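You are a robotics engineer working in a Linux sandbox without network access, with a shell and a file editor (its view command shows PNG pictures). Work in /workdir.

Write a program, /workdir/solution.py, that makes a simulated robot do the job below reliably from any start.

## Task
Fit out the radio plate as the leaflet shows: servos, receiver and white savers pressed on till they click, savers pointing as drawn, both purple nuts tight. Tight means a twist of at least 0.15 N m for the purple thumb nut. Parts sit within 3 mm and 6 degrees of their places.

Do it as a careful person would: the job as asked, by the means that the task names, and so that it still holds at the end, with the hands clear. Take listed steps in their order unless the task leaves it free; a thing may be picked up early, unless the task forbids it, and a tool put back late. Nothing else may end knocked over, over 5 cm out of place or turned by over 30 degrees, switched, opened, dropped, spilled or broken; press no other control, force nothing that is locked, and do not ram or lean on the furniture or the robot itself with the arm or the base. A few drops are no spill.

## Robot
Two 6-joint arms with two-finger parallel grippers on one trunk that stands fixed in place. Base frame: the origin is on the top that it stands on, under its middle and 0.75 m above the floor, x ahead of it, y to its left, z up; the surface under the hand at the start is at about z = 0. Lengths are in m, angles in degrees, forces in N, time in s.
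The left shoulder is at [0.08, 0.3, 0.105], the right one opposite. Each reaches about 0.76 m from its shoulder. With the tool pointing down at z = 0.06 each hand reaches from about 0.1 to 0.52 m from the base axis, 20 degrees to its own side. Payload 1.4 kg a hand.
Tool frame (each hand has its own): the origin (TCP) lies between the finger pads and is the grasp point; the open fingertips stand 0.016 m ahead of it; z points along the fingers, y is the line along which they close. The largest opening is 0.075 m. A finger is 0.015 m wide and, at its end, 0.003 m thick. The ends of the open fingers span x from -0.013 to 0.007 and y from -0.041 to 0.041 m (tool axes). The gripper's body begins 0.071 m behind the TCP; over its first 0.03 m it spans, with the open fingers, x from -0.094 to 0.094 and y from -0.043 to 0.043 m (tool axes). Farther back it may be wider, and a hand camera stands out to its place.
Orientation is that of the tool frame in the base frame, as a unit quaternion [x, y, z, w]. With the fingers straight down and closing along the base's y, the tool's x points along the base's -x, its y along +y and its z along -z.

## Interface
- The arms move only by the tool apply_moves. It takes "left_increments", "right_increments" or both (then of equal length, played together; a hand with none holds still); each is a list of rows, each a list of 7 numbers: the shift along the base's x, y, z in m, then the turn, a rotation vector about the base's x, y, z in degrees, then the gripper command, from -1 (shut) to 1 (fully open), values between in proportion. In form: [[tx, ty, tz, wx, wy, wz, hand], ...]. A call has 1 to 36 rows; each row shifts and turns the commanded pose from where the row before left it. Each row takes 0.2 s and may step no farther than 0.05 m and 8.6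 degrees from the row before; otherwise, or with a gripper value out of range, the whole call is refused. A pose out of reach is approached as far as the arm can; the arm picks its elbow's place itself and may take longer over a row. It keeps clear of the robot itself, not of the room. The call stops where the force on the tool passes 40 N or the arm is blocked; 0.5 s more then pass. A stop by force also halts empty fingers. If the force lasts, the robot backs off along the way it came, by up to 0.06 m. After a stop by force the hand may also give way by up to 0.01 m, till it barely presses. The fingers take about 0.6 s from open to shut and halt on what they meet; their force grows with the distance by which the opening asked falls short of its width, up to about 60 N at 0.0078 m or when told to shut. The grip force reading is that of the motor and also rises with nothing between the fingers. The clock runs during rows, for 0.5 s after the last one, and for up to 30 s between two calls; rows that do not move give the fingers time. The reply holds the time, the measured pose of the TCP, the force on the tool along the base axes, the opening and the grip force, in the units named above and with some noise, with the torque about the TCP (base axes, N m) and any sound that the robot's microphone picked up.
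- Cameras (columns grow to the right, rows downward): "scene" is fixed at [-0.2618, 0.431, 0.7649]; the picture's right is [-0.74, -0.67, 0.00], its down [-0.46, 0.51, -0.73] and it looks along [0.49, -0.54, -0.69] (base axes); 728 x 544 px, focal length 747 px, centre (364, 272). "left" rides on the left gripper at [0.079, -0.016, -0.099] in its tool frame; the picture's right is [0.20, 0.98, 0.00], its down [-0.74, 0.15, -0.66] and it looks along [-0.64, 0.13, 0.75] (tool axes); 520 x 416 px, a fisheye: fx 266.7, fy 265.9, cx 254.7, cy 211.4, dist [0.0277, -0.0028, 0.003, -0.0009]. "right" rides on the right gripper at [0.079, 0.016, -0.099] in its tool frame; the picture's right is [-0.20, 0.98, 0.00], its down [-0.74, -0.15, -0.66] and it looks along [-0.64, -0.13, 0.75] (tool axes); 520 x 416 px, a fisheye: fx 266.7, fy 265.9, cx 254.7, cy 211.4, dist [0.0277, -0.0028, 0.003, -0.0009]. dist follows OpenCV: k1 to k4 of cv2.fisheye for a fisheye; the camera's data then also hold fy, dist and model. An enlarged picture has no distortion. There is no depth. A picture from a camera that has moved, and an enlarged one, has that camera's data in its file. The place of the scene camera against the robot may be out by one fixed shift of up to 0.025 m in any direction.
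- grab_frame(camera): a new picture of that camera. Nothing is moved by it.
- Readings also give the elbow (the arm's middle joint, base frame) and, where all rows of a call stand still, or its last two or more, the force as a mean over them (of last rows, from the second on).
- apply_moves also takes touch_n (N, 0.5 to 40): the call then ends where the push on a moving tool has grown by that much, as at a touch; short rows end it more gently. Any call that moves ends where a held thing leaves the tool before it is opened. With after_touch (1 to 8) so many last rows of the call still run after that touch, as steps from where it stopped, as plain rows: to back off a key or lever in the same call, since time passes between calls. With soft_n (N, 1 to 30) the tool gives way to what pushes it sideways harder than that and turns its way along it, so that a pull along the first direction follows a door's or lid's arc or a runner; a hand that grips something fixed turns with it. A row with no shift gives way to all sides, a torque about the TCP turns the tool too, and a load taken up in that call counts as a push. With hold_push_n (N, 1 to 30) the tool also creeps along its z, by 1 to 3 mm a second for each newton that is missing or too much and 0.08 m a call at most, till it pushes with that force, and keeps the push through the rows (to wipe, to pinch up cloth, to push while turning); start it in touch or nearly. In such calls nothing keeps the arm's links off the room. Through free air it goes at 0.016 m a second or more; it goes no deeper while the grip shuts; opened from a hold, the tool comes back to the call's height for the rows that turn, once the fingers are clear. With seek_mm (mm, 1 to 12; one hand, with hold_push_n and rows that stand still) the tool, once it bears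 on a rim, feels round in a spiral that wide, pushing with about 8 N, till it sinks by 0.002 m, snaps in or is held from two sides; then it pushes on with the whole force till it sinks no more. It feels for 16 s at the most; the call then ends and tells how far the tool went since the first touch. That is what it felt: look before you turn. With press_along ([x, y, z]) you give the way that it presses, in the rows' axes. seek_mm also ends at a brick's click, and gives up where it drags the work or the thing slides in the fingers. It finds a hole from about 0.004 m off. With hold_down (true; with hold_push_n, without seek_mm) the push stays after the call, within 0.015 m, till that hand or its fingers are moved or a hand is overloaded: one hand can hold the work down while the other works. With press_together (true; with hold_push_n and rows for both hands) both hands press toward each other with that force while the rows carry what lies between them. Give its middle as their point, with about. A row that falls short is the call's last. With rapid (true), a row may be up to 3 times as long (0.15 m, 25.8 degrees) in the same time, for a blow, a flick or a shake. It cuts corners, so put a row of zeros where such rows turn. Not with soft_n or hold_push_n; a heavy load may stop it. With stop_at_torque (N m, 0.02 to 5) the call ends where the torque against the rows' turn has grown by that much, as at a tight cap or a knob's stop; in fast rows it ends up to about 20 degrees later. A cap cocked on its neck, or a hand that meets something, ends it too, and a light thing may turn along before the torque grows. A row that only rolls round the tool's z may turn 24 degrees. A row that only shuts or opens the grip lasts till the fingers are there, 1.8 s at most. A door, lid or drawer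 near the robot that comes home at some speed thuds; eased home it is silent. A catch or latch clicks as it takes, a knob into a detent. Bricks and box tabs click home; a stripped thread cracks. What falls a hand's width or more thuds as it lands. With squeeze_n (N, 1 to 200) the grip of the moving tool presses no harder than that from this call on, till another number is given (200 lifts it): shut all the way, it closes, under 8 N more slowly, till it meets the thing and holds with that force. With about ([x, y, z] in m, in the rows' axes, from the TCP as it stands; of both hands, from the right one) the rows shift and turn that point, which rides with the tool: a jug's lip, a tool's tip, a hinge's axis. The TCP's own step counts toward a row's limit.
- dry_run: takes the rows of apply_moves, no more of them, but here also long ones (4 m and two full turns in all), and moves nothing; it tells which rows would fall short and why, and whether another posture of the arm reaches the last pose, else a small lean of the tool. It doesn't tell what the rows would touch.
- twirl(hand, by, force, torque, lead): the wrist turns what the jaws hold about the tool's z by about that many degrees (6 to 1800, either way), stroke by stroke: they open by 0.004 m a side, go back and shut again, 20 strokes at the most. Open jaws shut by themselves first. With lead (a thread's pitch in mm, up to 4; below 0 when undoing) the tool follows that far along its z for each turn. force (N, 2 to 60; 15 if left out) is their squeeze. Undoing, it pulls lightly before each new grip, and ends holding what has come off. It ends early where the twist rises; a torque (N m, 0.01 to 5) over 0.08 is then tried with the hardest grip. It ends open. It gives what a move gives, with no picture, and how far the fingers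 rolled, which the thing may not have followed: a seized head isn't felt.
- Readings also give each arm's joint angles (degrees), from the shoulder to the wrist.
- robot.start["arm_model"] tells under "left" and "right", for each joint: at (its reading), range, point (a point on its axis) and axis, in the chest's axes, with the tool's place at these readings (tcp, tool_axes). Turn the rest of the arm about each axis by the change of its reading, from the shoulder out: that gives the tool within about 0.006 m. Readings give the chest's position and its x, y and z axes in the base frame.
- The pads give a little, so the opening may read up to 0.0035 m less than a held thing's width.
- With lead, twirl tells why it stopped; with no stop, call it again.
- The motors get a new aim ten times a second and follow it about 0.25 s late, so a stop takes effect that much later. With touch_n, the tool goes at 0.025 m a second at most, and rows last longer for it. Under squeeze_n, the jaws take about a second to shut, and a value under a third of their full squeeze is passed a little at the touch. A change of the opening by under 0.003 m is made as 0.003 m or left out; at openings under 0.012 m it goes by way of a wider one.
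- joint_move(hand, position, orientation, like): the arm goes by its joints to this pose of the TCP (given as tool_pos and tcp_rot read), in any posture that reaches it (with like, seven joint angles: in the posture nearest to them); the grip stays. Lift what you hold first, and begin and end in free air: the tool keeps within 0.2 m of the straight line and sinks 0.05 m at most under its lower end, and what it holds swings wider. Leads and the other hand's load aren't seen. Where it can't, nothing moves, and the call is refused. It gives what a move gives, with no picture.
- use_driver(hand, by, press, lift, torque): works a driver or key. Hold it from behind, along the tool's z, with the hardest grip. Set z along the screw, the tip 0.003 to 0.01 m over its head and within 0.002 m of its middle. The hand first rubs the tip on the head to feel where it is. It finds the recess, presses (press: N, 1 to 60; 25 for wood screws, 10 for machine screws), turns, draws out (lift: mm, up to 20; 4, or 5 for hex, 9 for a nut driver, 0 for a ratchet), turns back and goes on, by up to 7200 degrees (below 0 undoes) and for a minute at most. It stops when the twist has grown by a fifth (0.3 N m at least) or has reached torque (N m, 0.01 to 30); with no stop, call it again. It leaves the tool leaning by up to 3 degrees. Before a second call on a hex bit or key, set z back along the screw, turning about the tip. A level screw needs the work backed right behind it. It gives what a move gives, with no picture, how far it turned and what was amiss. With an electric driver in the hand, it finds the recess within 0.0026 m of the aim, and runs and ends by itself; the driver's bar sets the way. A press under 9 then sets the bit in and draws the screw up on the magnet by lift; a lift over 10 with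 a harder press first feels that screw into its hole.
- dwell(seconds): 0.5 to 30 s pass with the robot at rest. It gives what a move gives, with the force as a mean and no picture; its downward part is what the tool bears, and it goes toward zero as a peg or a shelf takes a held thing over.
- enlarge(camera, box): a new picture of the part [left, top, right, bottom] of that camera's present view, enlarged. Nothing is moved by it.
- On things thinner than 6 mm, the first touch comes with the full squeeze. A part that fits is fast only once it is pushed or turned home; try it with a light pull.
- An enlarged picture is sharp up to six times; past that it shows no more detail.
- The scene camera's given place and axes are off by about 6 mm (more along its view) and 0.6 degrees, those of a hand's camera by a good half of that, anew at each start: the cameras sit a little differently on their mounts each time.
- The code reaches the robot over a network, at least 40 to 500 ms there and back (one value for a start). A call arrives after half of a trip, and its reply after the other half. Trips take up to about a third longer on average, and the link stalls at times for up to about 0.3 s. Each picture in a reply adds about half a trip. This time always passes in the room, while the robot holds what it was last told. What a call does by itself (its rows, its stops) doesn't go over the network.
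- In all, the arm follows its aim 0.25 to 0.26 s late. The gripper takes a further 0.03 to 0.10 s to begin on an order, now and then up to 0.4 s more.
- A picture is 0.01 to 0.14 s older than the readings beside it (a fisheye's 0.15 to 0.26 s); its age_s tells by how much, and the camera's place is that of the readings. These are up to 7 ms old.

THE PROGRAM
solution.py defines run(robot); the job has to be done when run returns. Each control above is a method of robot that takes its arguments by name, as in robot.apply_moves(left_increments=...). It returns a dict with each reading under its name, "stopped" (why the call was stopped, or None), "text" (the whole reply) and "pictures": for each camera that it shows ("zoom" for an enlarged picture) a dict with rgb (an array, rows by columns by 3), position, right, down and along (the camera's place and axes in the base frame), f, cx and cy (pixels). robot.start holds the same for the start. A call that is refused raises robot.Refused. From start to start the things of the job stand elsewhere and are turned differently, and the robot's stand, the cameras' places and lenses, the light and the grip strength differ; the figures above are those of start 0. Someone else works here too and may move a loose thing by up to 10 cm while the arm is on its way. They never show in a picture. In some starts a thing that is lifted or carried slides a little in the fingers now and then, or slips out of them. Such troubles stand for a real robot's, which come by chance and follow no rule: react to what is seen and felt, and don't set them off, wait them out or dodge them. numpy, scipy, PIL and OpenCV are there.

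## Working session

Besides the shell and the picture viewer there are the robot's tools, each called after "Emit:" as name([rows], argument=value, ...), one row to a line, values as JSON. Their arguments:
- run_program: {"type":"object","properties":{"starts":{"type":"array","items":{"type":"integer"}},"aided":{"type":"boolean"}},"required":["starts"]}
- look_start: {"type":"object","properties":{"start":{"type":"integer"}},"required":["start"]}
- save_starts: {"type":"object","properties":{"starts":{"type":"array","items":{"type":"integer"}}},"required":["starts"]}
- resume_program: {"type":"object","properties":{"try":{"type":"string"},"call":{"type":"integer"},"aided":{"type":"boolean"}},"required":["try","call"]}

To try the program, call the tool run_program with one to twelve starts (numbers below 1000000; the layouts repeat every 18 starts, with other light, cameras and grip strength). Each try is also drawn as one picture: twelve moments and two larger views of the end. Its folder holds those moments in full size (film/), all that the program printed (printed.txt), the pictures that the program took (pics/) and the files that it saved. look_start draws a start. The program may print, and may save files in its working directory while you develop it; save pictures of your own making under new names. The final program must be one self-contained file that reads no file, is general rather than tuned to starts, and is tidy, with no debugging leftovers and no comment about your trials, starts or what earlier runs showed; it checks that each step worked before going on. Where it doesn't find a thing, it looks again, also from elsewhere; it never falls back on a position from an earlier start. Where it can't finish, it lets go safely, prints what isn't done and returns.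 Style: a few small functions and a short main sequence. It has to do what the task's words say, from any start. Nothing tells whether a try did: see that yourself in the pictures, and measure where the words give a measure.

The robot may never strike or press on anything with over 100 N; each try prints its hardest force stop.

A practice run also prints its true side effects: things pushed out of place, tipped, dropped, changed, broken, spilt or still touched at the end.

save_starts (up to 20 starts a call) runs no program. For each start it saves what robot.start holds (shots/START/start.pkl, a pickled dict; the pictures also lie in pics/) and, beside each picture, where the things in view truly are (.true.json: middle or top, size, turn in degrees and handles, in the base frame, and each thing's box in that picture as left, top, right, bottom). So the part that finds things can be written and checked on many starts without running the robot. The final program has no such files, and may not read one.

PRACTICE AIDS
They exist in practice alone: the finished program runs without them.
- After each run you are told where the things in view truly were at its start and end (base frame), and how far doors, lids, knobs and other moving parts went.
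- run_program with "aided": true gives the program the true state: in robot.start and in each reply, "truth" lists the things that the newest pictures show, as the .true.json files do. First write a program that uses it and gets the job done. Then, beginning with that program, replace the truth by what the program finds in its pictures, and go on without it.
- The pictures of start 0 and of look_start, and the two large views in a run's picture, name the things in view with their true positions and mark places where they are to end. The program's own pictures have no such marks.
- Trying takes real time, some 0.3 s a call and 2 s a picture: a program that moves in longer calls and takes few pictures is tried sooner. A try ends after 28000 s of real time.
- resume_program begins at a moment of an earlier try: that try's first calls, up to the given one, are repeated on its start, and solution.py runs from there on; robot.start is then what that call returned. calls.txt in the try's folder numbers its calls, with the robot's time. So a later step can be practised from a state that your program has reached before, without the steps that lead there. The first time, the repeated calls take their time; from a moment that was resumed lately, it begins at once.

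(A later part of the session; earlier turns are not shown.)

```bash
cd /workdir && cat src/d_arm.py src/e_room.py; cat dev.py tmp/stub.py build.py tmp/sum.sh tmp/f.sh tmp/edit1.py
```

```text
# ---------------------------------------------------------------- cameras and arms

FULL_OPENING = 0.075
JOINT_PLAY = np.radians([[-0.42, -1.4, -1.25, -0.6, -0.65, -0.58], [0.42, 0.95, 0.55, 0.95, 0.75, 0.6]])
GIVE = np.array([2.5, 8, 6, 4, 4, 4])
EASING = (1, 1, 0.8, 0.6, 0.4, 0.3, 0.2, 0.1, 0.05, 0, 0)
STIFFNESS = np.array([80, 80, 80, 18, 15, 10])  # N m for each radian


def between(a, b):
    """Evenly spaced joint angles from a (left out) to b."""
    return list(np.linspace(a, b, int(np.abs((b - a) / np.radians([4, 4, 4, 5, 5, 7])).max()) + 2)[1:])


class Camera:
    """Its place is `mount` from where it is carried; `screens` are things that hide some of its view."""
    tool, screens = np.eye(4), []

    def __init__(self, robot, name):
        self.robot, self.name, self.lens = robot, name, robot.start["pictures"][name]
        self.mount = given_pose(self.lens)

    def picture(self):
        return View(self.robot.grab_frame(camera=self.name)["pictures"][self.name], self.tool @ self.mount)

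    def zoom(self, points, margin):
        """An enlarged picture of these points and `margin` metres around them."""
        whole = View(self.lens, self.tool @ self.mount)
        pixels = whole.pixels(points).clip(0, whole.size - 1)
        half = np.ptp(pixels, axis=0).max() / 2 + margin * whole.focal[0] / norm(np.mean(points, axis=0) - whole.eye)
        half = np.clip(half, 42, whole.size[1] / 2 - 1)
        middle = ((pixels.min(0) + pixels.max(0)) / 2).clip(half, whole.size - 1 - half)
        reply = self.robot.enlarge(camera=self.name, box=[int(v) for v in (*middle - half, *middle + half)])
        return View(reply["pictures"]["zoom"], whole.pose)


class Arm(Camera):
    """Works in true poses: the offsets of its foot and joints are allowed for, and so is their friction."""

    def __init__(self, robot, side):
        super().__init__(robot, side)
        self.reply, self.outward = robot.start, 1 if side == "left" else -1
        self.foot = self.given_foot = FOOT * [1, self.outward, 1]
        self.offsets, self.joint_play, self.opening, self.clicks = np.zeros(6), JOINT_PLAY.copy(), FULL_OPENING, 0
        self.aim = self.read_pose = self.pose_in(robot.start)
        self.mount = inv(self.read_pose) @ self.mount
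        self.parked, self.calibrated, self.carry = True, False, None

    def pose_in(self, reply):
        return pose(reply[self.name + "_tool_pos"], Rotation.from_quat(reply[self.name + "_tcp_rot"]).as_matrix())

    def call(self, control, **arguments):
        self.reply = getattr(self.robot, control)(**arguments)
        heard = " ".join(line for line in self.reply["text"].splitlines() if line.startswith("heard"))
        self.clicks += heard.count("snap") - heard.count("pop")
        self.read_pose = self.pose_in(self.reply)
        return self.reply

    @property
    def joints(self):
        return joints_for(self.given_foot, self.read_pose) + self.offsets

    @property
    def command(self):
        return joints_for(self.given_foot, self.aim) + self.offsets

    @property
    def tool(self):
        return tool_at(self.foot, self.joints)

    @property
    def width(self):
        return self.reply[self.name + "_width"]

    @property
    def screens(self):
        return [(fingers_shape(self.width), self.tool)]

    def first_doubt(self):
        """Covariance of the joints' and the foot's offsets: at the start the tool is about where it is read."""
        causes = np.block([[3 * DEG * np.eye(6), np.zeros((6, 3))],
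                           [-3 * DEG * jacobian(self.foot, self.joints)[:3], 5 * MM * np.eye(3)]])
        return causes @ causes.T

    def reaches(self, T, margin=4 * DEG):
        """Joint angles for a tool pose, or None."""
        q = joints_for(self.foot, T)
        read = q - self.offsets
        return q if np.all((read > JOINT_RANGE[:, 0] + margin) & (read < JOINT_RANGE[:, 1] - margin)) else None

    def play(self, rows, **options):
        """Plays rows of steps; tells whether all of them ran."""
        grip = 2 * self.opening / FULL_OPENING - 1
        reply = self.call("apply_moves", **{self.name + "_increments": [[*row, grip] for row in rows]}, **options)
        complete = not reply["stopped"] and "out of reach" not in reply["text"]
        if not complete:
            self.relax()
        return complete

    def relax(self):
        """Makes the pose that the arm is in its command, after the robot has changed that by itself."""
        self.aim = self.read_pose
        with suppress(self.robot.Refused):
            self.call("joint_move", hand=self.name, position=list(self.aim[:3, 3]),
                      orientation=list(Rotation.from_matrix(self.aim[:3, :3]).as_quat()),
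                      like=list(self.reply[self.name + "_joint angles"]))

    def send(self, commands, **options):
        """Plays joint commands; tells whether all of them ran."""
        rows = []
        for q in commands:
            step = gap(self.aim, tool_at(self.given_foot, np.clip(q - self.offsets, *(JOINT_RANGE + [DEG, -DEG]).T)))
            count = int(max(norm(step[:3]) / 0.045, norm(step[3:]) / (8 * DEG))) + 1
            rows += [np.r_[step[:3], step[3:] / DEG] / count] * count
            self.aim = nudge(self.aim, step)
        return all(self.play(rows[first:first + 36], **options) for first in range(0, len(rows), 36))

    def follow(self, path, **options):
        """Moves through true joint angles. A joint first gives a little, then slips, so its command leads it."""
        q = self.joints
        lead = self.command - q
        low, high = np.minimum(self.joint_play[0], lead), np.maximum(self.joint_play[1], lead)
        commands = []
        for step in np.diff([q, *path], axis=0):
            if np.abs(step).max() > DEG:
                low, high = self.joint_play
            q, lead = q + step, np.clip(lead + GIVE * step, low, high)
            commands.append(q + lead)
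        return self.send(commands + commands[-1:] * 3, **options)

    def glide(self, T, pace=6 * MM):
        """Moves the tool in a straight line."""
        start = self.tool
        step = gap(start, T)
        count = int(max(norm(step[:3]) / pace, norm(step[3:]) / (3 * DEG))) + 1
        return self.follow([joints_for(self.foot, nudge(start, step * (k + 1) / count)) for k in range(count)])

    def land(self, T, tolerance, tries=6):
        """Comes down on T with a short run-up of every joint, learning their play, till it is near enough sideways."""
        q = joints_for(self.foot, T)
        run_up = np.linalg.solve(jacobian(self.foot, q), [0, 0, -10 * MM, 0, 0, 0])
        run_up[[0, 1, 4, 5]] = np.maximum(run_up[[0, 1, 4, 5]], 0) + DEG
        way = (run_up > 0).astype(int), np.arange(6)
        for attempt in range(tries):
            back = run_up + np.sign(run_up) * np.ptp(JOINT_PLAY, axis=0)
            if not self.send([q + self.joint_play[way] - back * share for share in EASING]):
                raise Setback("a move was cut short")
            if norm(gap(self.tool, T)[:3]) > 0.02:
                break
            self.joint_play[way] += 0.6 * np.clip(q - self.joints, -0.6 * DEG, 0.6 * DEG)
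            self.joint_play = self.joint_play.clip(JOINT_PLAY - 0.8 * DEG, JOINT_PLAY + 0.8 * DEG)
            if norm(gap(self.tool, T)[:3] * [1, 1, 0.35]) < tolerance * (1 + 0.12 * attempt):
                return
        if norm(gap(self.tool, T)[:3] * [1, 1, 0.5]) > 5 * MM:
            raise Setback("something is in the way")

    def lower(self, T):
        """Glides down to T, and makes up for the height that the joints miss by sticking or slipping."""
        goal = T
        for _ in range(3):
            self.glide(goal, 3 * MM)
            missed = T[2, 3] - self.tool[2, 3]
            say('lower', missed / MM)
            if abs(missed) < 2.5 * MM:
                return
            goal = raised(goal, 0.6 * np.clip(missed, -6 * MM, 6 * MM))

    def press(self, force):
        """Pushes straight down for a moment: each joint is led by as much as its share of the force bends it."""
        rest, lead = self.command, -jacobian(self.foot, self.joints)[2] * force / STIFFNESS
        self.send([rest + lead * share for share in (0.25, 0.5, 0.75, 1, 1, 1, 1, 1, 0.6, 0.3, 0, 0)])

    def grip(self, opening):
        self.opening = min(opening, FULL_OPENING)
        self.play(np.zeros((3, 6)))

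    def find_mount(self):
        """Finds how the camera sits on the hand from the outline of the fingers."""
        sightings = []
        for opening in (0.015, 0.042, FULL_OPENING):
            self.grip(opening)
            shape = fingers_shape(self.width)
            view = self.zoom(put(self.tool, shape.hull[shape.hull[:, 2] > -0.02]), 8 * MM)
            view.pose = self.mount
            sightings.append((shape, view))
        shape, view = sightings[0]
        guesses = [pose(self.mount[:3, 2] * depth * MM) for depth in (-10, -5, 0, 5, 10)]
        starts = [recognise(shape, [T], view, 10 * MM, trust(4, 0.3)).pose for T in guesses]
        self.mount = inv(best_of(Match(sightings, T, trust(4, 0.3), np.eye(4)) for T in starts).pose) @ self.mount


# ---------------------------------------------------------------- keeping clear of things

CELL, GRID_START, GRID_SIZE = 2 * MM, np.array([-0.3, -0.9]), np.array([560, 850])
GRID = np.dstack([*np.meshgrid(*(GRID_START[k] + CELL * np.arange(GRID_SIZE[k]) for k in (0, 1)), indexing="ij"),
                  np.zeros(GRID_SIZE)])
TRUNK = Shape(1e3).prism(circle(0, 0, 50, 16), 0, 110).prism(circle(0, 0, 32, 16), 0, 800)
PEDESTAL = Shape(1e3).prism(circle(0, 0, 40, 16), -105, 45)
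HAND_BODY = MM * np.array([*product(np.linspace(-94, 6, 6), np.linspace(-45, 45, 5), [-71]),
                           *product((78, 100), (-30, 0, 30), (-94, -120)),
                           *((x, y, z) for x, y in circle(-44, 0, 40, 8) for z in (-120, -190))])

HOUSING = np.c_[circle(0, 0, 0.045, 8), np.full(8, -0.025)]
PARKED = np.radians([0, -12, 95, 75, 90, 0])


def cells(points):
    return tuple(((points[:, :2] - GRID_START) / CELL).round().astype(int).clip(0, GRID_SIZE - 1).T)


def disc(radius):
    return cv2.getStructuringElement(cv2.MORPH_ELLIPSE, (2 * round(radius / CELL) + 1,) * 2)


def height_map(things):
    heights = np.zeros(GRID_SIZE, np.float32)
    for top, corners in sorted(((put(T, c)[:, 2].max(), put(T, c)) for shape, T in things for c in shape.corners),
                               key=lambda entry: entry[0]):
        cv2.fillConvexPoly(heights, cv2.convexHull(np.int32(cells(corners)[::-1]).T.copy()), float(top))
    return heights


@lru_cache
def hand_points(opening):
    points = [HAND_BODY]
    for sections in (finger_sections(opening, sign) for sign in (1, -1)):
        points += [np.linspace(a, b, 6).reshape(-1, 3) * MM for a, b in zip(sections, sections[1:])]
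    return np.vstack(points)


SHELL = np.vstack([hand_points(FULL_OPENING)[len(HAND_BODY):],
                   MM * np.array([*product((-83, -44, -5), (-62, 0, 62), [-71])])])


def spheres_round(q):
    """Spheres that hold the left arm in a posture."""
    T, joints, _ = linkage(FOOT, q)
    stops = np.c_[[*joints[1:5], *put(T, [[0, 0, -0.1], [-0.01, 0, -0.02]])], [0.045, 0.05, 0.06, 0.06, 0.11, 0.06]]
    return np.vstack([np.linspace(a, b, 6) for a, b in zip(stops, stops[1:])])


PARKED_ARM = spheres_round(PARKED)


def core_of(joints):
    """Points through an arm's foot and upper arm."""
    return np.array([joints[0] - 0.06 * Z, *np.linspace(joints[1], joints[2], 9)])


PARKED_CORE, CORE_RADII = core_of(linkage(FOOT, PARKED)[1]), np.array([0.047, 0.049, *[0.04] * 8])


def room_from_robot(arm, q):
    """How far the hand is from both feet and upper arms by the readings; near zero the robot holds it back."""
    T, joints, _ = linkage(arm.given_foot, q - arm.offsets)
    cores = put(inv(T), [*core_of(joints), *PARKED_CORE * [1, -arm.outward, 1]])
    to_camera = norm(cores - [0.084, -0.024 * arm.outward, -0.109]) - 0.016
    return (np.minimum(cdist(SHELL, cores).min(0), to_camera) - np.r_[CORE_RADII, CORE_RADII + 0.018]).min()


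class Obstacles:
    """Known things as a height map. What is not seen to be bare table counts as a heap that may be there."""

    def __init__(self, things, bare):
        self.known = height_map(things)
        self.solid = np.where(self.known > 0, self.known, -0.008)
        self.widened = cv2.dilate(self.known, disc(12 * MM))
        depth = distance_transform_edt(~bare, sampling=(0.3 * CELL, CELL))
        self.unseen = np.where(depth > 0, 0.03 + depth + depth ** 2 / 0.01, 0)
        self.room = distance_transform_edt(bare & (self.known == 0), sampling=CELL)

    def risk(self, arm, q, points):
        """How deep the arm, with these points in the tool's frame, is in known things, and how risky it stands.

        Behind the fingertips the points are sparse, so things are widened there lest a stud slip between them."""
        T, joints, axes = linkage(arm.foot, q)
        points = put(T, points)
        room = cdist(points, np.linspace(joints[1], joints[2], 14)).min() - 0.031
        if room < 0.09 or T[1, 3] * arm.outward < -0.05:
            room = min(room, room_from_robot(arm, q))
        points = np.vstack([points, *(HOUSING + at for at in (joints[2], joints[3], joints[4] - 0.07 * axes[4]))])
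        room = min(room, (cdist(points * [1, -arm.outward, 1], PARKED_ARM[:, :3]) - PARKED_ARM[:, 3]).min())
        at, height = cells(points), points[:, 2]
        unseen = self.unseen[cells(np.maximum(points, [0.14, -9, -9]))]
        tops = np.where((points - T[:3, 3]) @ T[:3, 2] < -0.03, self.widened[at], self.solid[at])
        return (max((tops - height).max(), 0.005 - room),
                (self.widened[at] + 0.012 - height).clip(0).sum() / 0.2 + (unseen - height).clip(0, 0.15).sum() / 0.025
                + max(0, 0.025 - room) / 0.005)


def lifted(arm, q, height):
    """Joint angles that bring the tool up to a height, leaning it outward as far as that takes."""
    T = tool_at(arm.foot, q)
    T = raised(T, max(0, height - T[2, 3]))
    for lean, pull in product(range(0, 50, 5), (0, 0.02, 0.05)):
        swing = turn(q[0] * Z)
        higher = arm.reaches(pose(T[:3, 3] - pull * swing[:, 0], turn(-lean * DEG * swing[:, 1]) @ T[:3, :3]))
        if higher is not None:
            return higher
    return q


def route(arm, goal, obstacles, points):
    """The least risky of a few ways to the goal: direct, lifted, and by way of a posture over the work."""
    start, ways = arm.joints, []
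    for height in (0, 0.09, 0.13, 0.17, 0.22):
        first, last = lifted(arm, start, height), lifted(arm, goal, height)
        ways.append([first, last])
        for swing in ((first[0] + last[0]) / 2, -0.5 * arm.outward):
            hub = np.r_[swing, 0, 85 * DEG, 70 * DEG, 90 * DEG]
            ways.append([first, np.r_[hub, first[5]], np.r_[hub, last[5]], last])
            ways.append([first, np.r_[hub, (first[5] + last[5]) / 2], last])

    def path(way):
        stops = [start, *way, goal]
        return [q for a, b in zip(stops, stops[1:]) if np.abs(a - b).max() > 0.1 * DEG for q in [*between(a, b), b]]

    def cost(steps):
        depth, risk = np.array([obstacles.risk(arm, q, points) for q in steps]).T
        return (depth.clip(0) / MM).sum() + risk.sum() + 0.02 * len(steps)

    return min((path(way) or [goal] for way in ways), key=cost)


"""Development hooks: logging and overlays."""
import sys,time,os,pickle,traceback; sys.path.insert(0,'/workdir')
import sol
from sol import *
from harness import Log
from PIL import Image
np.set_printoptions(precision=1,suppress=True,linewidth=250)
U=np.r_[[MM]*3,[DEG]*3]
class S: n=0; robot=None; bench=None; step=0; truth={}
def say(*a):
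    with open('log.txt','a') as f: print('[%d]'%S.robot.n,*a,file=f)
sol.say=say; sol.U=U
def overlay(tag,view,items,screens=()):
    img=view.rgb.copy()
    for shape,T in items:
        for u in visible_edges(shape,T,view,screens)[1]: cv2.circle(img,tuple(np.round(u*16).astype(int)),10,(0,255,0),-1,cv2.LINE_AA,4)
    cv2.putText(img,'%d %s'%(S.robot.n,tag),(3,16),0,.55,(255,0,255),2)
    os.makedirs('ov',exist_ok=True); Image.fromarray(img).save('ov/%04d_%s.jpg'%(S.robot.n,tag.split()[0]),quality=85)
best={}
_M=Match.__init__
def M(self,sightings,start,prior,expected=None,screens=(),**k):
    _M(self,sightings,start,prior,expected,screens,**k)
    if 'm' not in best or self.score>best['m'].score: best.update(m=self,s=sightings,screens=screens,n=S.robot.n)
Match.__init__=M
def watch(cls,name,show):
    f=getattr(cls,name)
    def g(*a,**k):
        best.clear(); out=None; t=time.time(); ok=False
        try:
            out=f(*a,**k); ok=True; return out
        finally:
            if 'm' in best:
                m=best['m']; shape,view=best['s'][0]; overlay('%s %.2f'%(name,m.score),view,[(shape,m.pose)],best['screens'])
                if name.startswith('see'):
                    pic={k:v for k,v in S.pic.items() if k!='rgb'}
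                    with open('fits.pkl','ab') as f_: pickle.dump(dict(n=S.robot.n,what=name,shape=getattr(shape,'tag','plate'),pic=pic,cam=view.pose,pose=m.pose,score=m.score,plate=a[0].plate,tool=a[1].tool,width=a[1].width),f_)
                say(name,'score %.2f/%d'%(m.score,m.support),show(out,*a) if ok else 'FAILED','%.1fs'%(time.time()-t))
    setattr(cls,name,g)
watch(Arm,'find_mount',lambda o,arm:arm.mount[:3,3]/MM)
watch(Bench,'find_plate',lambda o,b:b.state[18:]/[MM,MM,DEG])
watch(Bench,'identify',lambda o,b,c,part,s:part.name)
watch(Bench,'see_plate',lambda o,b,arm,*a:(gap(b.plate,o)/U,b.state[18:]/[MM,MM,DEG],arm.offsets/DEG,(arm.foot-arm.given_foot)/MM))
watch(Bench,'see_loose',lambda o,b,arm,part,*a:part.middle/MM)
watch(Bench,'see_held',lambda o,b,arm,part,held:gap(held,o)/U)
watch(Bench,'see_placed',lambda o,*a:'')
_call=Arm.call
PLAIN=('stops so far','left_','right_','chest','t:','right joints','left joints')
def call(self,control,**k):
    if S.robot.n>S.limit: say('CALL LIMIT'); raise Stop()
    r=_call(self,control,**k); extra=[l for l in r['text'].split('\n') if not l.startswith(PLAIN)]
    if extra: say('  >>',control,' | '.join(extra))
    return r
Arm.call=call
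def wrap(robot):
    S.robot=Log(robot); return S.robot
def tell(robot,*keys):
    r=robot.grab_frame(camera='scene')
    say('truth',[(t['name'][:9],t['centre'],t['yaw'],t['tilt']) for t in r.get('truth',[]) if t['name'].startswith(keys)])
_View=View.__init__
def V(self,picture,cam):
    _View(self,picture,cam); S.pic=picture
View.__init__=V
_Part=Part.__init__
def P_(self,name,shape,*a,**k):
    _Part(self,name,shape,*a,**k); shape.tag=name.split()[1]
Part.__init__=P_
_off=Carry.offset
def off(self,place):
    o=_off(self,place); say('OFF',self.part.name[:8],o/U,'F',self.arm.reply[self.arm.name+'_contact_force'],'de %.1f'%(self.depth_error/MM)); return o
Carry.offset=off
_press=Arm.press
def press(self,f):
    T=self.tool; _press(self,f); say('press',f,gap(T,self.tool)/U,self.reply[self.name+'_contact_force'])
Arm.press=press
def mapimg(b,name):
    o=b.obstacles(); img=np.zeros((*GRID_SIZE,3),np.uint8); img[b.bare]=(200,170,110); img[~b.bare]=np.clip(o.unseen[~b.bare,None]*[900,0,0]+60,0,255); img[o.known>0]=(0,0,255)
    Image.fromarray(img[::-1,::-1][60:430,130:800]).save(name)
def checkpoint(tag,b):
    hold=[b.scene,*b.arms]; r=b.scene.robot
    for a in hold: a.robot=None
    pickle.dump(b,open('ck_%s.pkl'%tag,'wb')); say('CHECKPOINT',tag)
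    for a in hold: a.robot=r
def restore(robot,run,tag):
    """The bench as saved, with freshly built parts."""
    b=pickle.load(open('/workdir/runs/%s/ck_%s.pkl'%(run,tag),'rb'))
    for a in [b.scene,*b.arms]: a.robot=robot
    return b
_attempt=sol.attempt
def attempt(bench,name,step,*a):
    if S.step==0 and getattr(S,'resume',None):
        old=restore(S.robot,S.resume[0],S.resume[1])
        for p,q in zip(bench.parts,old.parts): p.pose,p.place,p.turned=q.pose,q.place,getattr(q,'turned',0)
        old.parts=bench.parts; bench.__dict__.update(old.__dict__)
    S.step+=1; S.bench=bench
    if getattr(S,'resume',None) and S.step<=S.resume[1]: return
    if S.step>S.last: raise Stop()
    if S.step in S.skip: return
    say('STEP',S.step,'t',max(x.reply['t'] for x in bench.arms)); _attempt(bench,name,step,*a); checkpoint(S.step,bench)
    if S.step==1:
        mapimg(bench,'map.png'); T=S.robot.start.get('truth',[])
        for p in bench.parts:
            if p.pose is None: say('FOUND',p.name,None); continue
            c=[t for t in T if t['name'].startswith(p.colour)]
            if c:
                t=min(c,key=lambda t:norm(p.middle-t['centre'])); say('FOUND',p.name,(p.middle-t['centre'])/MM,'yaw %d'%((np.arctan2(*p.pose[1::-1,1])/DEG-90-t['yaw']+180)%360-180))
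sol.attempt=attempt
class Stop(Exception): pass
def go(robot,last=99,resume=None,skip=(),limit=1100):
    S.last,S.resume,S.skip,S.limit=last,resume,skip,limit
    try: sol.run(wrap(robot))
    except Stop: pass
    except Exception: say(traceback.format_exc()); print(traceback.format_exc()[-600:])
import sys; sys.path.insert(0,'/workdir')
import dev
def run(robot): dev.go(robot,limit=1500)
import glob,re
s=''.join(open(f).read().rstrip()+'\n\n\n' for f in sorted(glob.glob('/workdir/src/*.py'))).rstrip()+'\n'
open('/workdir/sol.py','w').write(s)
open('/workdir/final.py','w').write(re.sub(r'(?m)^ *say\(.*\n','',s))
# short digest of runs: tmp/sum.sh 031
for d in /workdir/runs/$1_start*; do echo "== $(basename $d): $(grep -c . $d/log.txt) lines, last step $(grep STEP $d/log.txt | tail -1)"; grep -E "SETBACK|Traceback|Error|>>" $d/log.txt | grep -v -E "heard: snap$|torque grew" | sed 's/; the commanded pose.*//; s/apply_moves//' | cut -c1-${2:-170} | head -${3:-12}; done
f () 
{ 
    awk -v a=$2 -v b=$3 '{n=substr($1,2,length($1)-2)+0; if(n>=a&&n<=b)print}' runs/$1/log.txt | sed -E 's/, array\(\[[^]]*\]\), array\(\[[^]]*\]\), array\(\[[^]]*\]\)\)//; s/\(array//' | cut -c1-${4:-150}
}
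import re
def sub(f,a,b,n=1):
    p='/workdir/src/'+f+'.py'; s=open(p).read(); assert s.count(a)>=1,(f,a); assert n==0 or s.count(a)==n,(f,a,s.count(a)); open(p,'w').write(s.replace(a,b))
```

```bash
cd /workdir && cat src/a_geometry.py src/b_shapes.py src/c_vision.py
```

```text
"""Fits out the radio plate: servos, receiver, battery, bar, thumb nuts and servo savers.

Models of the parts are matched to the edges in enlarged pictures. The plate serves to calibrate
the arms, and every part is measured in the fingers, against the plate, before it is put in.
"""
from contextlib import suppress
from copy import copy
from functools import cached_property, lru_cache
from itertools import product

import cv2
import numpy as np
from scipy.linalg import block_diag
from scipy.ndimage import distance_transform_edt, median_filter
from scipy.spatial import ConvexHull
from scipy.spatial.distance import cdist
from scipy.spatial.transform import Rotation

MM, DEG = 0.001, np.pi / 180
X, Y, Z = np.eye(3)


class Setback(Exception):
    """A step did not work out; the part in question is looked for and tried again."""


# ---------------------------------------------------------------- poses

def turn(vector):
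    return cv2.Rodrigues(np.asarray(vector, float))[0]


def pose(place=(0, 0, 0), axes=np.eye(3)):
    T = np.eye(4)
    T[:3, :3], T[:3, 3] = axes, place
    return T


def flat(x, y, yaw=0.0, z=0.0):
    return pose((x, y, z), turn(yaw * Z))


def inv(T):
    return pose(-T[:3, :3].T @ T[:3, 3], T[:3, :3].T)


def put(T, points):
    return np.asarray(points) @ T[:3, :3].T + T[:3, 3]


def gap(A, B):
    """The shift and the turn that take pose A to pose B."""
    return np.r_[B[:3, 3] - A[:3, 3], Rotation.from_matrix(B[:3, :3] @ A[:3, :3].T).as_rotvec()]


def nudge(T, step):
    return pose(T[:3, 3] + step[:3], turn(step[3:]) @ T[:3, :3])


def raised(T, height):
    return pose(T[:3, 3] + height * Z, T[:3, :3])


def turned(T, vector, about):
    return pose(about, turn(vector)) @ pose(-np.asarray(about)) @ T


def norm(vectors):
    return np.linalg.norm(vectors, axis=-1)


def unit(vectors):
    return vectors / (norm(vectors)[..., None] + 1e-12)


def trust(shift_mm, turn_deg):
    """Information matrix of a pose that is known to within these standard deviations."""
    return np.diag(np.r_[np.ones(3) * shift_mm * MM, np.ones(3) * turn_deg * DEG] ** -2.0)


# ---------------------------------------------------------------- kinematics

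FOOT = np.array([0.06, 0.3, 0.105])
JOINT_RANGE = np.radians([[-145, 145], [-88, 118], [22, 175], [-88, 88], [2, 178], [-118, 118]])
SHOULDER, UPPER_ARM, FOREARM, WRIST = 0.02, 0.264, np.array([0.245, 0, 0.06]), 0.074
WRIST_TO_TCP = np.array([-0.044, 0, -0.1663])
DOWN = np.diag([-1.0, 1, -1])


def linkage(foot, q):
    """Pose of the tool, and a point on each joint's axis with that axis."""
    base = turn(q[0] * Z)
    upper = base @ turn(q[1] * Y)
    fore = upper @ turn((q[2] - np.pi / 2) * Y)
    wrist = fore @ turn((q[3] - np.pi / 2) * Y)
    hand = wrist @ turn((np.pi / 2 - q[4]) * X) @ turn(-q[5] * Z)
    points = np.cumsum([foot, SHOULDER * base[:, 0], UPPER_ARM * upper[:, 2], fore @ FOREARM,
                        -WRIST * wrist[:, 2], np.zeros(3)], axis=0)
    axes = np.array([Z, base[:, 1], base[:, 1], base[:, 1], -wrist[:, 0], -hand[:, 2]])
    return pose(points[5] + hand @ WRIST_TO_TCP, hand @ DOWN), points, axes


def tool_at(foot, q):
    return linkage(foot, q)[0]


def jacobian(foot, q):
    T, points, axes = linkage(foot, q)
    return np.vstack([np.cross(axes, T[:3, 3] - points).T, axes.T])


def joints_for(foot, T):
    """Joint angles for a tool pose; out of reach, the elbow comes out straight and so out of range."""
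    hand = T[:3, :3] @ DOWN
    centre = T[:3, 3] - hand @ WRIST_TO_TCP - foot
    swing = np.arctan2(centre[1], centre[0])
    M = turn(-swing * Z) @ hand
    pitch = np.arctan2(M[0, 2], M[2, 2])
    out = np.hypot(centre[0], centre[1]) - SHOULDER + WRIST * np.sin(pitch)
    up = centre[2] + WRIST * np.cos(pitch)
    a, b, d = UPPER_ARM, np.hypot(FOREARM[0], FOREARM[2]), np.hypot(out, up)
    at_shoulder, at_elbow, sideways = np.arccos(np.clip(
        [(a * a + d * d - b * b) / (2 * a * d), (a * a + b * b - d * d) / (2 * a * b), -M[1, 2]], -1, 1))
    shoulder = np.arctan2(out, up) - at_shoulder
    elbow = np.pi - at_elbow + np.arctan2(FOREARM[2], FOREARM[0])
    return np.array([swing, shoulder, elbow, pitch + np.pi - shoulder - elbow, sideways,
                     -np.arctan2(M[1, 0], M[1, 1])])


# ---------------------------------------------------------------- models (sizes in mm)

def rectangle(x, y, half_x, half_y):
    return np.array([x, y]) + np.array([[-1, -1], [1, -1], [1, 1], [-1, 1]]) * [half_x, half_y]


def circle(x, y, radius, count=48, start=0.0, end=None):
    a = np.linspace(start, 2 * np.pi if end is None else end, count, endpoint=end is not None)
    return np.c_[x + radius * np.cos(a), y + radius * np.sin(a)]


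class Shape:
    """Convex solids, and points along their edges, each with its direction, its two faces and its rounding."""

    def __init__(self, spacing):
        self.spacing, self.axes = spacing, np.eye(3)
        self.corners, self.planes, self.edges = [], [], np.zeros((0, 15))

    def line(self, a, b, face, other_face, crease, weight, radius=0.0):
        length = norm(np.subtract(b, a))
        count = max(1, int(np.ceil(length / self.spacing - 0.3)))
        points = np.linspace(a, b, 2 * count + 1)[1::2] @ self.axes.T * MM
        rest = np.r_[(np.array([np.subtract(b, a) / length, face, other_face]) @ self.axes.T).ravel(),
                     crease / (1 + 3 * abs(radius)), weight * min(1, length / count / self.spacing), radius * MM]
        self.edges = np.vstack([self.edges, np.c_[points, np.tile(rest, (count, 1))]])

    def rim(self, outline, z, weight, up=1, out=1, radius=0.0):
        for a, b in zip(outline, np.roll(outline, -1, 0)) if weight else ():
            along = unit(b - a)
            self.line([*a, z], [*b, z], up * Z, [out * along[1], -out * along[0], 0], True, weight, radius)
        return self

    def loft(self, low, high, weight, creases=True, radius=0.0):
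        """The solid between two outlines in space, with the edges that join them."""
        faces = unit(np.cross(np.roll(high, -1, 0) - low, high - np.roll(low, -1, 0)))
        faces *= np.sign(faces[0] @ (low[0] - low.mean(0)))
        for a, b, face, other in zip(low, high, faces, np.roll(faces, 1, 0)):
            self.line(a, b, face, other, creases and face @ other < 0.5, weight, radius)
        every = max(1, len(low) // 16)
        self.corners.append(np.vstack([low[::every], high[::every]]) @ self.axes.T * MM)
        self.planes.append(np.unique(ConvexHull(self.corners[-1]).equations.round(7), axis=0))
        return faces

    def prism(self, outline, bottom, top, weights=(1, 1, 1), radius=0.0):
        """The weights are those of the top, foot and side edges."""
        self.rim(outline, top, weights[0], radius=radius).rim(outline, bottom, weights[1], up=-1, radius=radius)
        self.loft(*(np.c_[outline, np.full(len(outline), z)] for z in (bottom, top)), weights[2], radius=radius)
        return self

    @property
    def hull(self):
        return np.vstack(self.corners)

    @property
    def middle(self):
        return (self.hull.min(0) + self.hull.max(0)) / 2


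DECK, STUD_TOP = 42.0, 90.0


def plate_shape():
    shape = Shape(2.5).prism(rectangle(0, 0, 100, 48), 0, 10, (0.5, 0.2, 0.3), 0.5)
    shape.prism(rectangle(0, 0, 96, 43.9), DECK - 2, DECK, (1, 0, 0))
    for x in (-74, -30):
        shape.rim(rectangle(x, 0, 10.3, 20.35), DECK, 0.5, out=-1)
    for x, half_x, half_y, top in ((14, 16.5, 21.5, 49.5), (66, 18.2, 29.7, 52.5)):
        shape.prism(rectangle(x, 0, half_x, half_y), DECK, top, (1.5, 1.5, 1.5))
    for y in (-35, 35):
        shape.prism(circle(66, y, 2.55, 24), DECK, STUD_TOP, (0, 0, 1))
    return shape


def servo_shape():
    shape = Shape(1.0).prism(rectangle(0, 0, 10, 20), 0.3, 38, radius=0.7)
    for y in (-23, 23):
        shape.prism(rectangle(0, y, 9.5, 4), 26, 28.5, radius=0.6)
    shape.prism(circle(0, -10, 6.6), 38, 40, (0.7, 0, 0.7))
    shape.prism(circle(0, -10, 2.8, 24), 40, 43.8, (2, 1, 2), 0.3)
    return shape.rim(rectangle(0, 10.1, 9.75, 6.15), 38, 1.5)


def receiver_shape():
    shape = Shape(1.0).prism(rectangle(0, 0, 13, 18), 0, 17, radius=1.4)
    return shape.rim(rectangle(0, 11.3, 10, 4.2), 17.2, 2)


def battery_shape():
    shape = Shape(1.2)
    shape.axes = turn(np.pi / 2 * X)
    corners = [circle(x, z, 7.5, 8, k * np.pi / 2, (k + 1) * np.pi / 2)
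               for k, (x, z) in enumerate(np.roll(rectangle(0, 14.5, 7, 7), 2, 0))]
    return shape.prism(np.vstack(corners), -26, 26, radius=0.3)


def bar_shape():
    shape = Shape(1.2).prism(rectangle(0, 0, 9, 44), 0, 8, radius=1.0)
    for y in (-35, 35):
        shape.rim(circle(0, y, 2.85, 24), 8, 3, out=-1).rim(circle(0, y, 2.85, 24), 0, 3, up=-1, out=-1)
    return shape


def nut_shape():
    shape = Shape(0.8).prism(circle(0, 0, 12.45), 4.3, 15, radius=1.2).prism(circle(0, 0, 6.5), 0, 4.3, (0, 1, 1))
    return shape.rim(circle(0, 0, 2.8, 24), 15, 3, out=-1).rim(circle(0, 0, 2.8, 24), 0, 3, up=-1, out=-1)


def saver_shape():
    shape = Shape(0.7).prism(circle(0, 0, 7.55), 0, 11.2, radius=0.2)
    shape.prism(np.vstack([circle(0, -21, 3, 9, np.pi, 2 * np.pi), [[4.5, -5], [-4.5, -5]]]), 0, 3.2, radius=0.3)
    for y in (-13, -17, -21):
        shape.rim(circle(0, y, 0.87, 8), 3.2, 2, out=-1)
    return shape.rim(circle(0, 0, 2.37, 24), 12, 2, out=-1)


FINGERTIP = 16 * MM
FINGER_SECTIONS = ((16, 5.2, -7, 0.1, 2.9), (-10.9, 5.3, -26.8, 0.1, 7.6), (-40, 5.6, -57.5, 3.1, 19.5),
                   (-71, 6, -90, 3.1, 28))  # z, front, back, inner and outer face


def finger_sections(opening, sign):
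    return [np.array([[x, sign * (opening / MM / 2 + y), z]
                      for x, y in ((front, inner), (front, outer), (back, outer), (back, inner))])
            for z, front, back, inner, outer in FINGER_SECTIONS]


def fingers_shape(opening):
    shape = Shape(1.0)
    for sign in (1, -1):
        tip, middle, root, _ = finger_sections(opening, sign)
        faces = shape.loft(tip, middle, 1, creases=False)
        shape.loft(middle, root, 0.7, creases=False)
        for a, b, face in zip(tip, np.roll(tip, -1, 0), faces):
            shape.line(a, b, face, Z, False, 3)
    return shape


PLATE = plate_shape()


# ---------------------------------------------------------------- matching models to pictures

def given_pose(picture):
    u, _, v = np.linalg.svd(np.c_[picture["right"], picture["down"], picture["along"]])
    return pose(picture["position"], u @ v)


class View:
    """A picture with its lens and the camera's pose."""

    def __init__(self, picture, camera_pose):
        self.rgb, self.pose = picture["rgb"], camera_pose
        self.focal = np.array([picture["f"], picture.get("fy", picture["f"])])
        self.centre = np.array([picture["cx"], picture["cy"]])
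        self.size = np.array(self.rgb.shape[1::-1])
        self.fisheye = np.r_[picture["dist"][::-1], 1] if picture.get("model") == "fisheye" else None
        self.edge_maps = {}

    @cached_property
    def tones(self):
        """Lightness, redness and blueness."""
        root = np.sqrt(cv2.GaussianBlur(self.rgb.astype(np.float32), (0, 0), 0.9) + 6)
        red, green, blue, light = *root.transpose(2, 0, 1), root.mean(2)
        return np.dstack([light, 18 * (red - green) / light, 18 * (blue - (red + green) / 2) / light])

    @cached_property
    def colour(self):
        """Hue and strength of colour as a complex number, made up for what bright light washes out."""
        return (self.tones[..., 1] + 1j * self.tones[..., 2]) / (16.4 - self.tones[..., 0].clip(8)) ** 0.42

    @property
    def eye(self):
        return self.pose[:3, 3]

    def pixels(self, points):
        local = (np.asarray(points) - self.eye) @ self.pose[:3, :3]
        if self.fisheye is None:
            return local[..., :2] / np.maximum(local[..., 2:], 1e-6) * self.focal + self.centre
        angle = np.arctan2(norm(local[..., :2]), local[..., 2])[..., None]
        return unit(local[..., :2]) * angle * np.polyval(self.fisheye, angle ** 2) * self.focal + self.centre

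    def ray(self, pixel):
        off = (np.asarray(pixel) - self.centre) / self.focal
        if self.fisheye is None:
            return self.pose[:3, :3] @ unit(np.r_[off, 1])
        angle = norm(off)
        for _ in range(5):
            angle = norm(off) / np.polyval(self.fisheye, angle ** 2)
        return self.pose[:3, :3] @ np.r_[unit(off) * np.sin(angle), np.cos(angle)]

    def on_level(self, pixel, z):
        ray = self.ray(pixel)
        return self.eye + ray / max(ray[2] / (z - self.eye[2]), 0.1)

    def inside(self, pixels):
        return np.all((pixels > 3) & (pixels < self.size - 4), axis=-1)

    def overlooks(self, points):
        """Whether these points on the table are seen steeply enough."""
        return norm((points - self.eye)[..., :2]) < 2 * self.eye[2]

    def sample(self, image, points, outside):
        """The image's values where these points show."""
        pixels = self.pixels(points)
        column, row = np.moveaxis(pixels.round().clip(0, self.size - 1).astype(int), -1, 0)
        return np.where(self.inside(pixels), image[row, column], outside)

    def edge_map(self, scale):
        """For twelve directions, how clearly an edge runs across each, at a coarser scale."""
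        if scale not in self.edge_maps:
            small = cv2.resize(cv2.GaussianBlur(self.tones, (0, 0), 0.5 * scale), None, fx=1 / scale, fy=1 / scale,
                               interpolation=cv2.INTER_AREA)
            gx, gy = cv2.Sobel(small, -1, 1, 0) / 8, cv2.Sobel(small, -1, 0, 1) / 8
            maps = np.array([norm(gx * np.cos(a) + gy * np.sin(a)) for a in np.arange(12) * np.pi / 12], np.float32)
            maps = np.maximum(maps - 0.7 * np.roll(maps, 6, 0), 0)
            self.edge_maps[scale] = maps / (maps + 0.6)
        return self.edge_maps[scale]


def hidden(points, eye, shape):
    """Which points the shape's solids hide from the eye, all in the shape's frame."""
    result = np.zeros(len(points), bool)
    for planes in shape.planes:
        rate = (eye - points) @ planes[:, :3].T + 1e-12
        crossing = -(points @ planes[:, :3].T + planes[:, 3]) / rate
        result |= np.where(rate < 0, crossing, 0).max(1).clip(0) < np.where(rate > 0, crossing, 1).min(1).clip(None, 1)
    return result


def visible_edges(shape, T, view, screens=()):
    """Points on the edges that show: their places, pixels, directions in the picture, and weights."""
    eye, edges = put(inv(T), view.eye), shape.edges
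    facing = [((eye - edges[:, :3]) * edges[:, k:k + 3]).sum(1) > 0 for k in (6, 9)]
    outline = facing[0] != facing[1]
    weights = edges[:, 13] * np.where(outline, 1, 0.5 * (facing[0] & facing[1]) * edges[:, 12])
    edges, outline, weights = edges[weights > 0], outline[weights > 0, None], weights[weights > 0]
    outward = (edges[:, 6:9] + edges[:, 9:12]) / (1 + (edges[:, 6:9] * edges[:, 9:12]).sum(1))[:, None]
    grazing = np.cross(edges[:, 3:6], eye - edges[:, :3])
    bulge = unit(np.where(outline, grazing * np.sign((grazing * outward).sum(1))[:, None], outward))
    points = put(T, edges[:, :3] + edges[:, 14:] * (bulge - outward))
    pixels = view.pixels(points)
    keep = view.inside(pixels) & ~hidden(edges[:, :3] + outward * 0.25 * MM, eye, shape)
    for screen, screen_pose in screens:
        keep &= ~hidden(put(inv(screen_pose), points), put(inv(screen_pose), view.eye), screen)
    along = unit(view.pixels(points + 1e-4 * edges[:, 3:6] @ T[:3, :3].T) - pixels)
    return points[keep], pixels[keep], along[keep], weights[keep]


def nearest_edges(view, pixels, along, spread):
    """How far across each expected edge the picture's edge lies, and how clear that is."""
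    reach = int(2.5 * spread) + 3
    steps = np.arange(-reach, reach + 1.0)
    line = pixels[:, None] + steps[:, None] * (along[:, None, ::-1] * [-1, 1])
    profile = sum(cv2.remap(view.tones, (line + k * along[:, None]).astype(np.float32), None, cv2.INTER_LINEAR,
                            borderMode=cv2.BORDER_REPLICATE) for k in (-1.5, 0, 1.5)) / 3
    slope = norm(profile[:, 2:] - profile[:, :-2]) / 2
    before, here, after = slope[:, :-2], slope[:, 1:-1], slope[:, 2:]
    clear = np.where((here >= before) & (here > after), here ** 2 / (here ** 2 + 0.13), 0)
    offsets = steps[2:-2] + np.clip(0.5 * (before - after) / np.minimum(before - 2 * here + after, -1e-6), -0.5, 0.5)
    best = np.arange(len(pixels)), (clear * np.exp(-0.5 * (steps[2:-2] / spread) ** 2)).argmax(1)
    return offsets[best], clear[best]


class Match:
    """A model's pose, drawn to the edges of pictures from `start`; `prior` tells how well `expected` is known."""

    def __init__(self, sightings, start, prior, expected=None, screens=(), spreads=(7, 4.5, 3, 2, 1.4, 1.2, 1.2)):
        self.pose, self.score, self.support, self.info = start, 0.0, 0.0, prior
        for spread in spreads:
            rows = [self.compare(shape, view, screens, spread) for shape, view in sightings]
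            slopes, offsets, clear, weights = (np.concatenate(column) for column in zip(*rows))
            if weights.sum() < 8:
                self.score = 0.0
                return
            pull, step = prior @ gap(self.pose, start if expected is None else expected), np.zeros(6)
            for _ in range(5):
                w = weights * clear / (1 + ((offsets - slopes @ step) / (0.6 * spread)) ** 2) ** 2 / (1.5 * spread) ** 2
                self.info = slopes.T @ (slopes * w[:, None]) + prior
                step = np.linalg.solve(self.info, slopes.T @ (w * offsets) + pull)
            self.pose, self.support = nudge(self.pose, step), weights.sum()
            self.score = (weights * clear * np.exp(-0.5 * (offsets - slopes @ step) ** 2)).sum() / self.support

    @property
    def merit(self):
        """The score, which counts for less where little of the model is in sight."""
        return self.score * min(1, self.support / 110)

    @property
    def evidence(self):
        """How much more of the model is borne out than would be by chance."""
        return (self.score - 0.3) * self.support

    def compare(self, shape, view, screens, spread):
        points, pixels, along, weights = visible_edges(shape, self.pose, view, screens)
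        if not len(points):
            return np.zeros((0, 6)), weights, weights, weights
        across = along[:, ::-1] * [-1, 1]
        slopes = ((view.pixels(points + 1e-5 * np.eye(3)[:, None]) - pixels) * across).sum(2).T / 1e-5
        offsets, clear = nearest_edges(view, pixels, along, spread)
        return np.c_[slopes, np.cross(points - self.pose[:3, 3], slopes)], offsets, clear, weights


def best_of(matches):
    return max(matches, key=lambda match: match.score)


def swivelled(shape, match, view, prior, screens):
    """The best match among all turns of a matched pose about its own axis."""
    starts = [match.pose @ flat(0, 0, yaw * DEG) for yaw in range(0, 360, 8)]
    return max((Match([(shape, view)], T, prior, None, screens) for T in starts), key=lambda other: other.evidence)


def slide(shape, T, view, reach, scale, screens=()):
    """Slides the model's edges over the picture: the best overlap, and the pixel where its middle then lies."""
    _, pixels, along, weights = visible_edges(shape, T, view, screens)
    middle, maps, r = view.pixels(put(T, shape.middle)), view.edge_map(scale), int(reach / scale) + 1
    if weights.sum() < 8:
        return 0.0, middle
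    directions = np.round(np.arctan2(along[:, 0], -along[:, 1]) / np.pi * 12).astype(int) % 12
    cells, index = np.unique(np.c_[directions, ((pixels + 0.5) / scale).astype(int)], axis=0, return_inverse=True)
    total = np.zeros((2 * r + 1, 2 * r + 1), np.float32)
    for (direction, x, y), weight in zip(cells, np.bincount(index.ravel(), weights)):
        window = maps[direction, max(0, y - r):y + r + 1, max(0, x - r):x + r + 1]
        total[max(0, r - y):, max(0, r - x):][:window.shape[0], :window.shape[1]] += weight * window
    y, x = np.unravel_index(total.argmax(), total.shape)
    return total[y, x] / (weights.sum() + 10), middle + (np.array([x, y]) - r) * scale


def recognise(shape, guesses, view, reach, prior, screens=(), expected=None, finalists=4):
    """The best match among guessed poses, each of which may be off sideways by `reach` metres."""
    pixels_per_metre = view.focal[0] / norm(put(guesses[0], shape.middle) - view.eye)
    scale = int(np.clip(pixels_per_metre * np.ptp(shape.hull, axis=0).max() / 45, 1, 6))
    ranked = []
    for T in guesses:
        overlap, pixel = slide(shape, T, view, reach * pixels_per_metre, scale, screens)
        middle = put(T, shape.middle)
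        ranked.append((overlap, pose(view.on_level(pixel, middle[2]) - middle) @ T))
    ranked.sort(key=lambda entry: -entry[0])
    return best_of(Match([(shape, view)], T, prior, expected, screens) for _, T in ranked[:finalists])


# ---------------------------------------------------------------- telling things by their colour

HUES = {"wood": (-62, 20, 0), "blue": (119, 25, 0.6), "purple": (35, 30, 0.9), "red": (-31, 10, 2.2),
        "orange": (-55, 11, 3.7), "yellow": (-82, 15, 3.3), "green": (-150, 35, 0.5)}  # hue, leeway, least strength


def surroundings(image):
    small = cv2.resize(image.astype(np.float32), None, fx=0.25, fy=0.25, interpolation=cv2.INTER_AREA)
    return cv2.resize(median_filter(small, 13), image.shape[::-1])


def coloured(view, name):
    light, blueness, strength = view.tones[..., 0], view.tones[..., 2], np.abs(view.colour)
    if name == "white":
        return (blueness > 0.55 * surroundings(blueness)) & (light > surroundings(light))
    hue, leeway, least = HUES[name]
    strong = strength > (1.4 * surroundings(strength)).clip(0.7 * least, least)
    return strong & (np.abs(np.angle(view.colour * np.exp(-1j * hue * DEG))) < leeway * DEG)


def wood_in(view, table_points):
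    """The pixels that are coloured as the table is at these points."""
    light, colour = view.tones[..., 0], view.colour
    samples = view.sample(colour, table_points, 0)[view.sample(coloured(view, "wood"), table_points, False)]
    if len(samples) < 500:
        return np.zeros(light.shape, bool)
    ratio = colour / np.percentile(np.abs(samples), 60) / np.exp(1j * np.median(np.angle(samples)))
    strongest = 1.45 + (light - 13.5).clip(0) / 2
    return (np.abs(np.angle(ratio)) < 14 * DEG) & (np.abs(ratio) > 0.7) & (np.abs(ratio) < strongest)


def patches(view, wood, colour, shape):
    """Places where a patch of the colour and about the shape's size lies amid wood, the likeliest first."""
    mask = cv2.morphologyEx(coloured(view, colour).astype(np.uint8), cv2.MORPH_CLOSE, np.ones((3, 3)))
    count, labels, stats, middles = cv2.connectedComponentsWithStats(mask)
    area, found = ConvexHull(shape.hull).area / 4, []
    for k in np.flatnonzero(stats[1:, 4] > 12) + 1:
        place = view.on_level(middles[k], 0.01)
        pixels_per_metre = view.focal[0] / norm(place - view.eye)
        size = stats[k, 4] / pixels_per_metre ** 2 / area
        if 0.15 < size < 2 and -0.05 < place[0] < 0.7 and abs(place[1]) < 0.8 and view.overlooks(place):
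            distance = cv2.distanceTransform((labels != k).astype(np.uint8), cv2.DIST_L2, 3) / pixels_per_metre
            amid_wood = wood[(distance > 6 * MM) & (distance < 14 * MM)].mean()
            found += [(amid_wood * min(size, 1 / size), place)] * int(amid_wood > (0.55 if colour == "white" else 0.3))
    return [place for _, place in sorted(found, key=lambda entry: -entry[0])]
```

```bash
cd /workdir && . tmp/f.sh; bash tmp/sum.sh 044 150 30 | head -120; ls tmp/*.py | tr '\n' ' '
```

```text
== 044_start219: 414 lines, last step [668] STEP 11 t 1623.9
[63] SETBACK it does not lie as it did
== 044_start221: 487 lines, last step [795] STEP 11 t 2074.0
[74]   >>  left hand out of reach, approached as far as the arm can: row 23 (row 23: the arm would meet the other arm; short by 0.006 m and 1.0 degree
[75] SETBACK a move was cut short
[79]   >>  left hand out of reach, approached as far as the arm can: row 4 (row 4: the arm would meet the other arm; short by 0.004 m and 0.0 degrees)
[84]   >>  left hand out of reach, approached as far as the arm can: row 19 (row 19: the arm would meet the other arm; short by 0.043 m and 8.0 degree
[85] SETBACK a move was cut short
[89]   >>  left hand out of reach, approached as far as the arm can: row 3 (row 3: the arm would meet the other arm; short by 0.005 m and 0.0 degrees)
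[93]   >>  left hand out of reach, approached as far as the arm can: row 19 (row 19: the arm would meet the other arm; short by 0.042 m and 8.0 degree
[94] SETBACK a move was cut short
[98]   >>  left hand out of reach, approached as far as the arm can: row 3 (row 3: the arm would meet the other arm; short by 0.005 m and 0.0 degrees)
[132]   >>  stopped in row 10 (left hand): the force on the tool passed its limit at 40 N (the readings are from after the stop)
[134] SETBACK the grasp missed
[148]   >>  stopped in row 5 (left hand): the held thing left the tool
[149] SETBACK a move was cut short
[331]   >>  stopped in row 7 (right hand): the held thing left the tool
[332] SETBACK a move was cut short
[759] SETBACK it does not lie as it did
== 044_start224: 621 lines, last step [573] STEP 7 t 1153.6
[44] SETBACK it does not lie as it did
[67] SETBACK it does not lie as it did
[75] SETBACK it does not lie as it did
[185] SETBACK it does not lie as it did
[210] SETBACK it does not lie as it did
[222] SETBACK it does not lie as it did
[496] SETBACK it does not go in
[630] SETBACK something is in the way
[635] SETBACK a move was cut short
[640] SETBACK a move was cut short
[645] SETBACK a move was cut short
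[658] SETBACK it does not lie as it did
[677] SETBACK a move was cut short
[684] SETBACK a move was cut short
[697] SETBACK it does not lie as it did
[793] SETBACK it is not to be found
[893] SETBACK it is not to be found
[938] SETBACK it is not to be found
[984] SETBACK it is not to be found
== 044_start231: 476 lines, last step [816] STEP 11 t 1805.7
[414]   >>  stopped in row 11 (right hand): the held thing left the tool
[415] SETBACK a move was cut short
[433] SETBACK the plate is not where it was
== 044_start234: 408 lines, last step [665] STEP 11 t 1425.5
[201] SETBACK it does not lie as it did
== 044_start235: 475 lines, last step [829] STEP 11 t 1774.9
== 044_start237: 392 lines, last step [624] STEP 11 t 1373.2
== 044_start239: 455 lines, last step [725] STEP 11 t 1551.2
[734]   >>  the left forearm leant on something, up to 8 N
== 044_start245: 397 lines, last step [665] STEP 11 t 1441.2
== 044_start246: 411 lines, last step [663] STEP 11 t 1425.7
[48] SETBACK it does not lie as it did
[127] SETBACK it does not lie as it did
[666] SETBACK it does not lie as it did
== 044_start247: 434 lines, last step [736] STEP 11 t 1573.7
== 044_start251: 382 lines, last step [625] STEP 11 t 1456.7
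tmp/aims.py tmp/ba0.py tmp/barmask.py tmp/cand.py tmp/caught.py tmp/clear.py tmp/col.py tmp/drift.py tmp/drift2.py tmp/drift3.py tmp/e1.py tmp/e10.py tmp/e11.py tmp/e12.py tmp/e13.py tmp/e2.py tmp/e3.py tmp/e4.py tmp/e40.py tmp/e41.py tmp/e5.py tmp/e6.py tmp/e7.py tmp/edit1.py tmp/f0.py tmp/f1.py tmp/face.py tmp/final_v6.py tmp/gauge.py tmp/geo.py tmp/ink.py tmp/j1.py tmp/j2.py tmp/js.py tmp/k0.py tmp/lay.py tmp/leaf.py tmp/maps.py tmp/model.py tmp/model2.py tmp/nuth.py tmp/other.py tmp/p1.py tmp/p2.py tmp/p5.py tmp/p6.py tmp/p7.py tmp/p8.py tmp/p9.py tmp/pl.py tmp/plansim.py tmp/plate.py tmp/plot.py tmp/prof.py tmp/psdiff.py tmp/q1.py tmp/q2.py tmp/q3.py tmp/r1.py tmp/recall.py tmp/recall2.py tmp/recall3.py tmp/rows.py tmp/s1.py tmp/scat.py tmp/seat.py tmp/seat2.py tmp/seat3.py tmp/selfc.py tmp/selfc2.py tmp/selfc3.py tmp/slips.py tmp/stiff.py tmp/stub.py tmp/stud.py tmp/sv.py tmp/sv1.py tmp/t0.py tmp/t220.py tmp/tr.py tmp/vis1.py tmp/w.py tmp/wood.py tmp/wood2.py 
```

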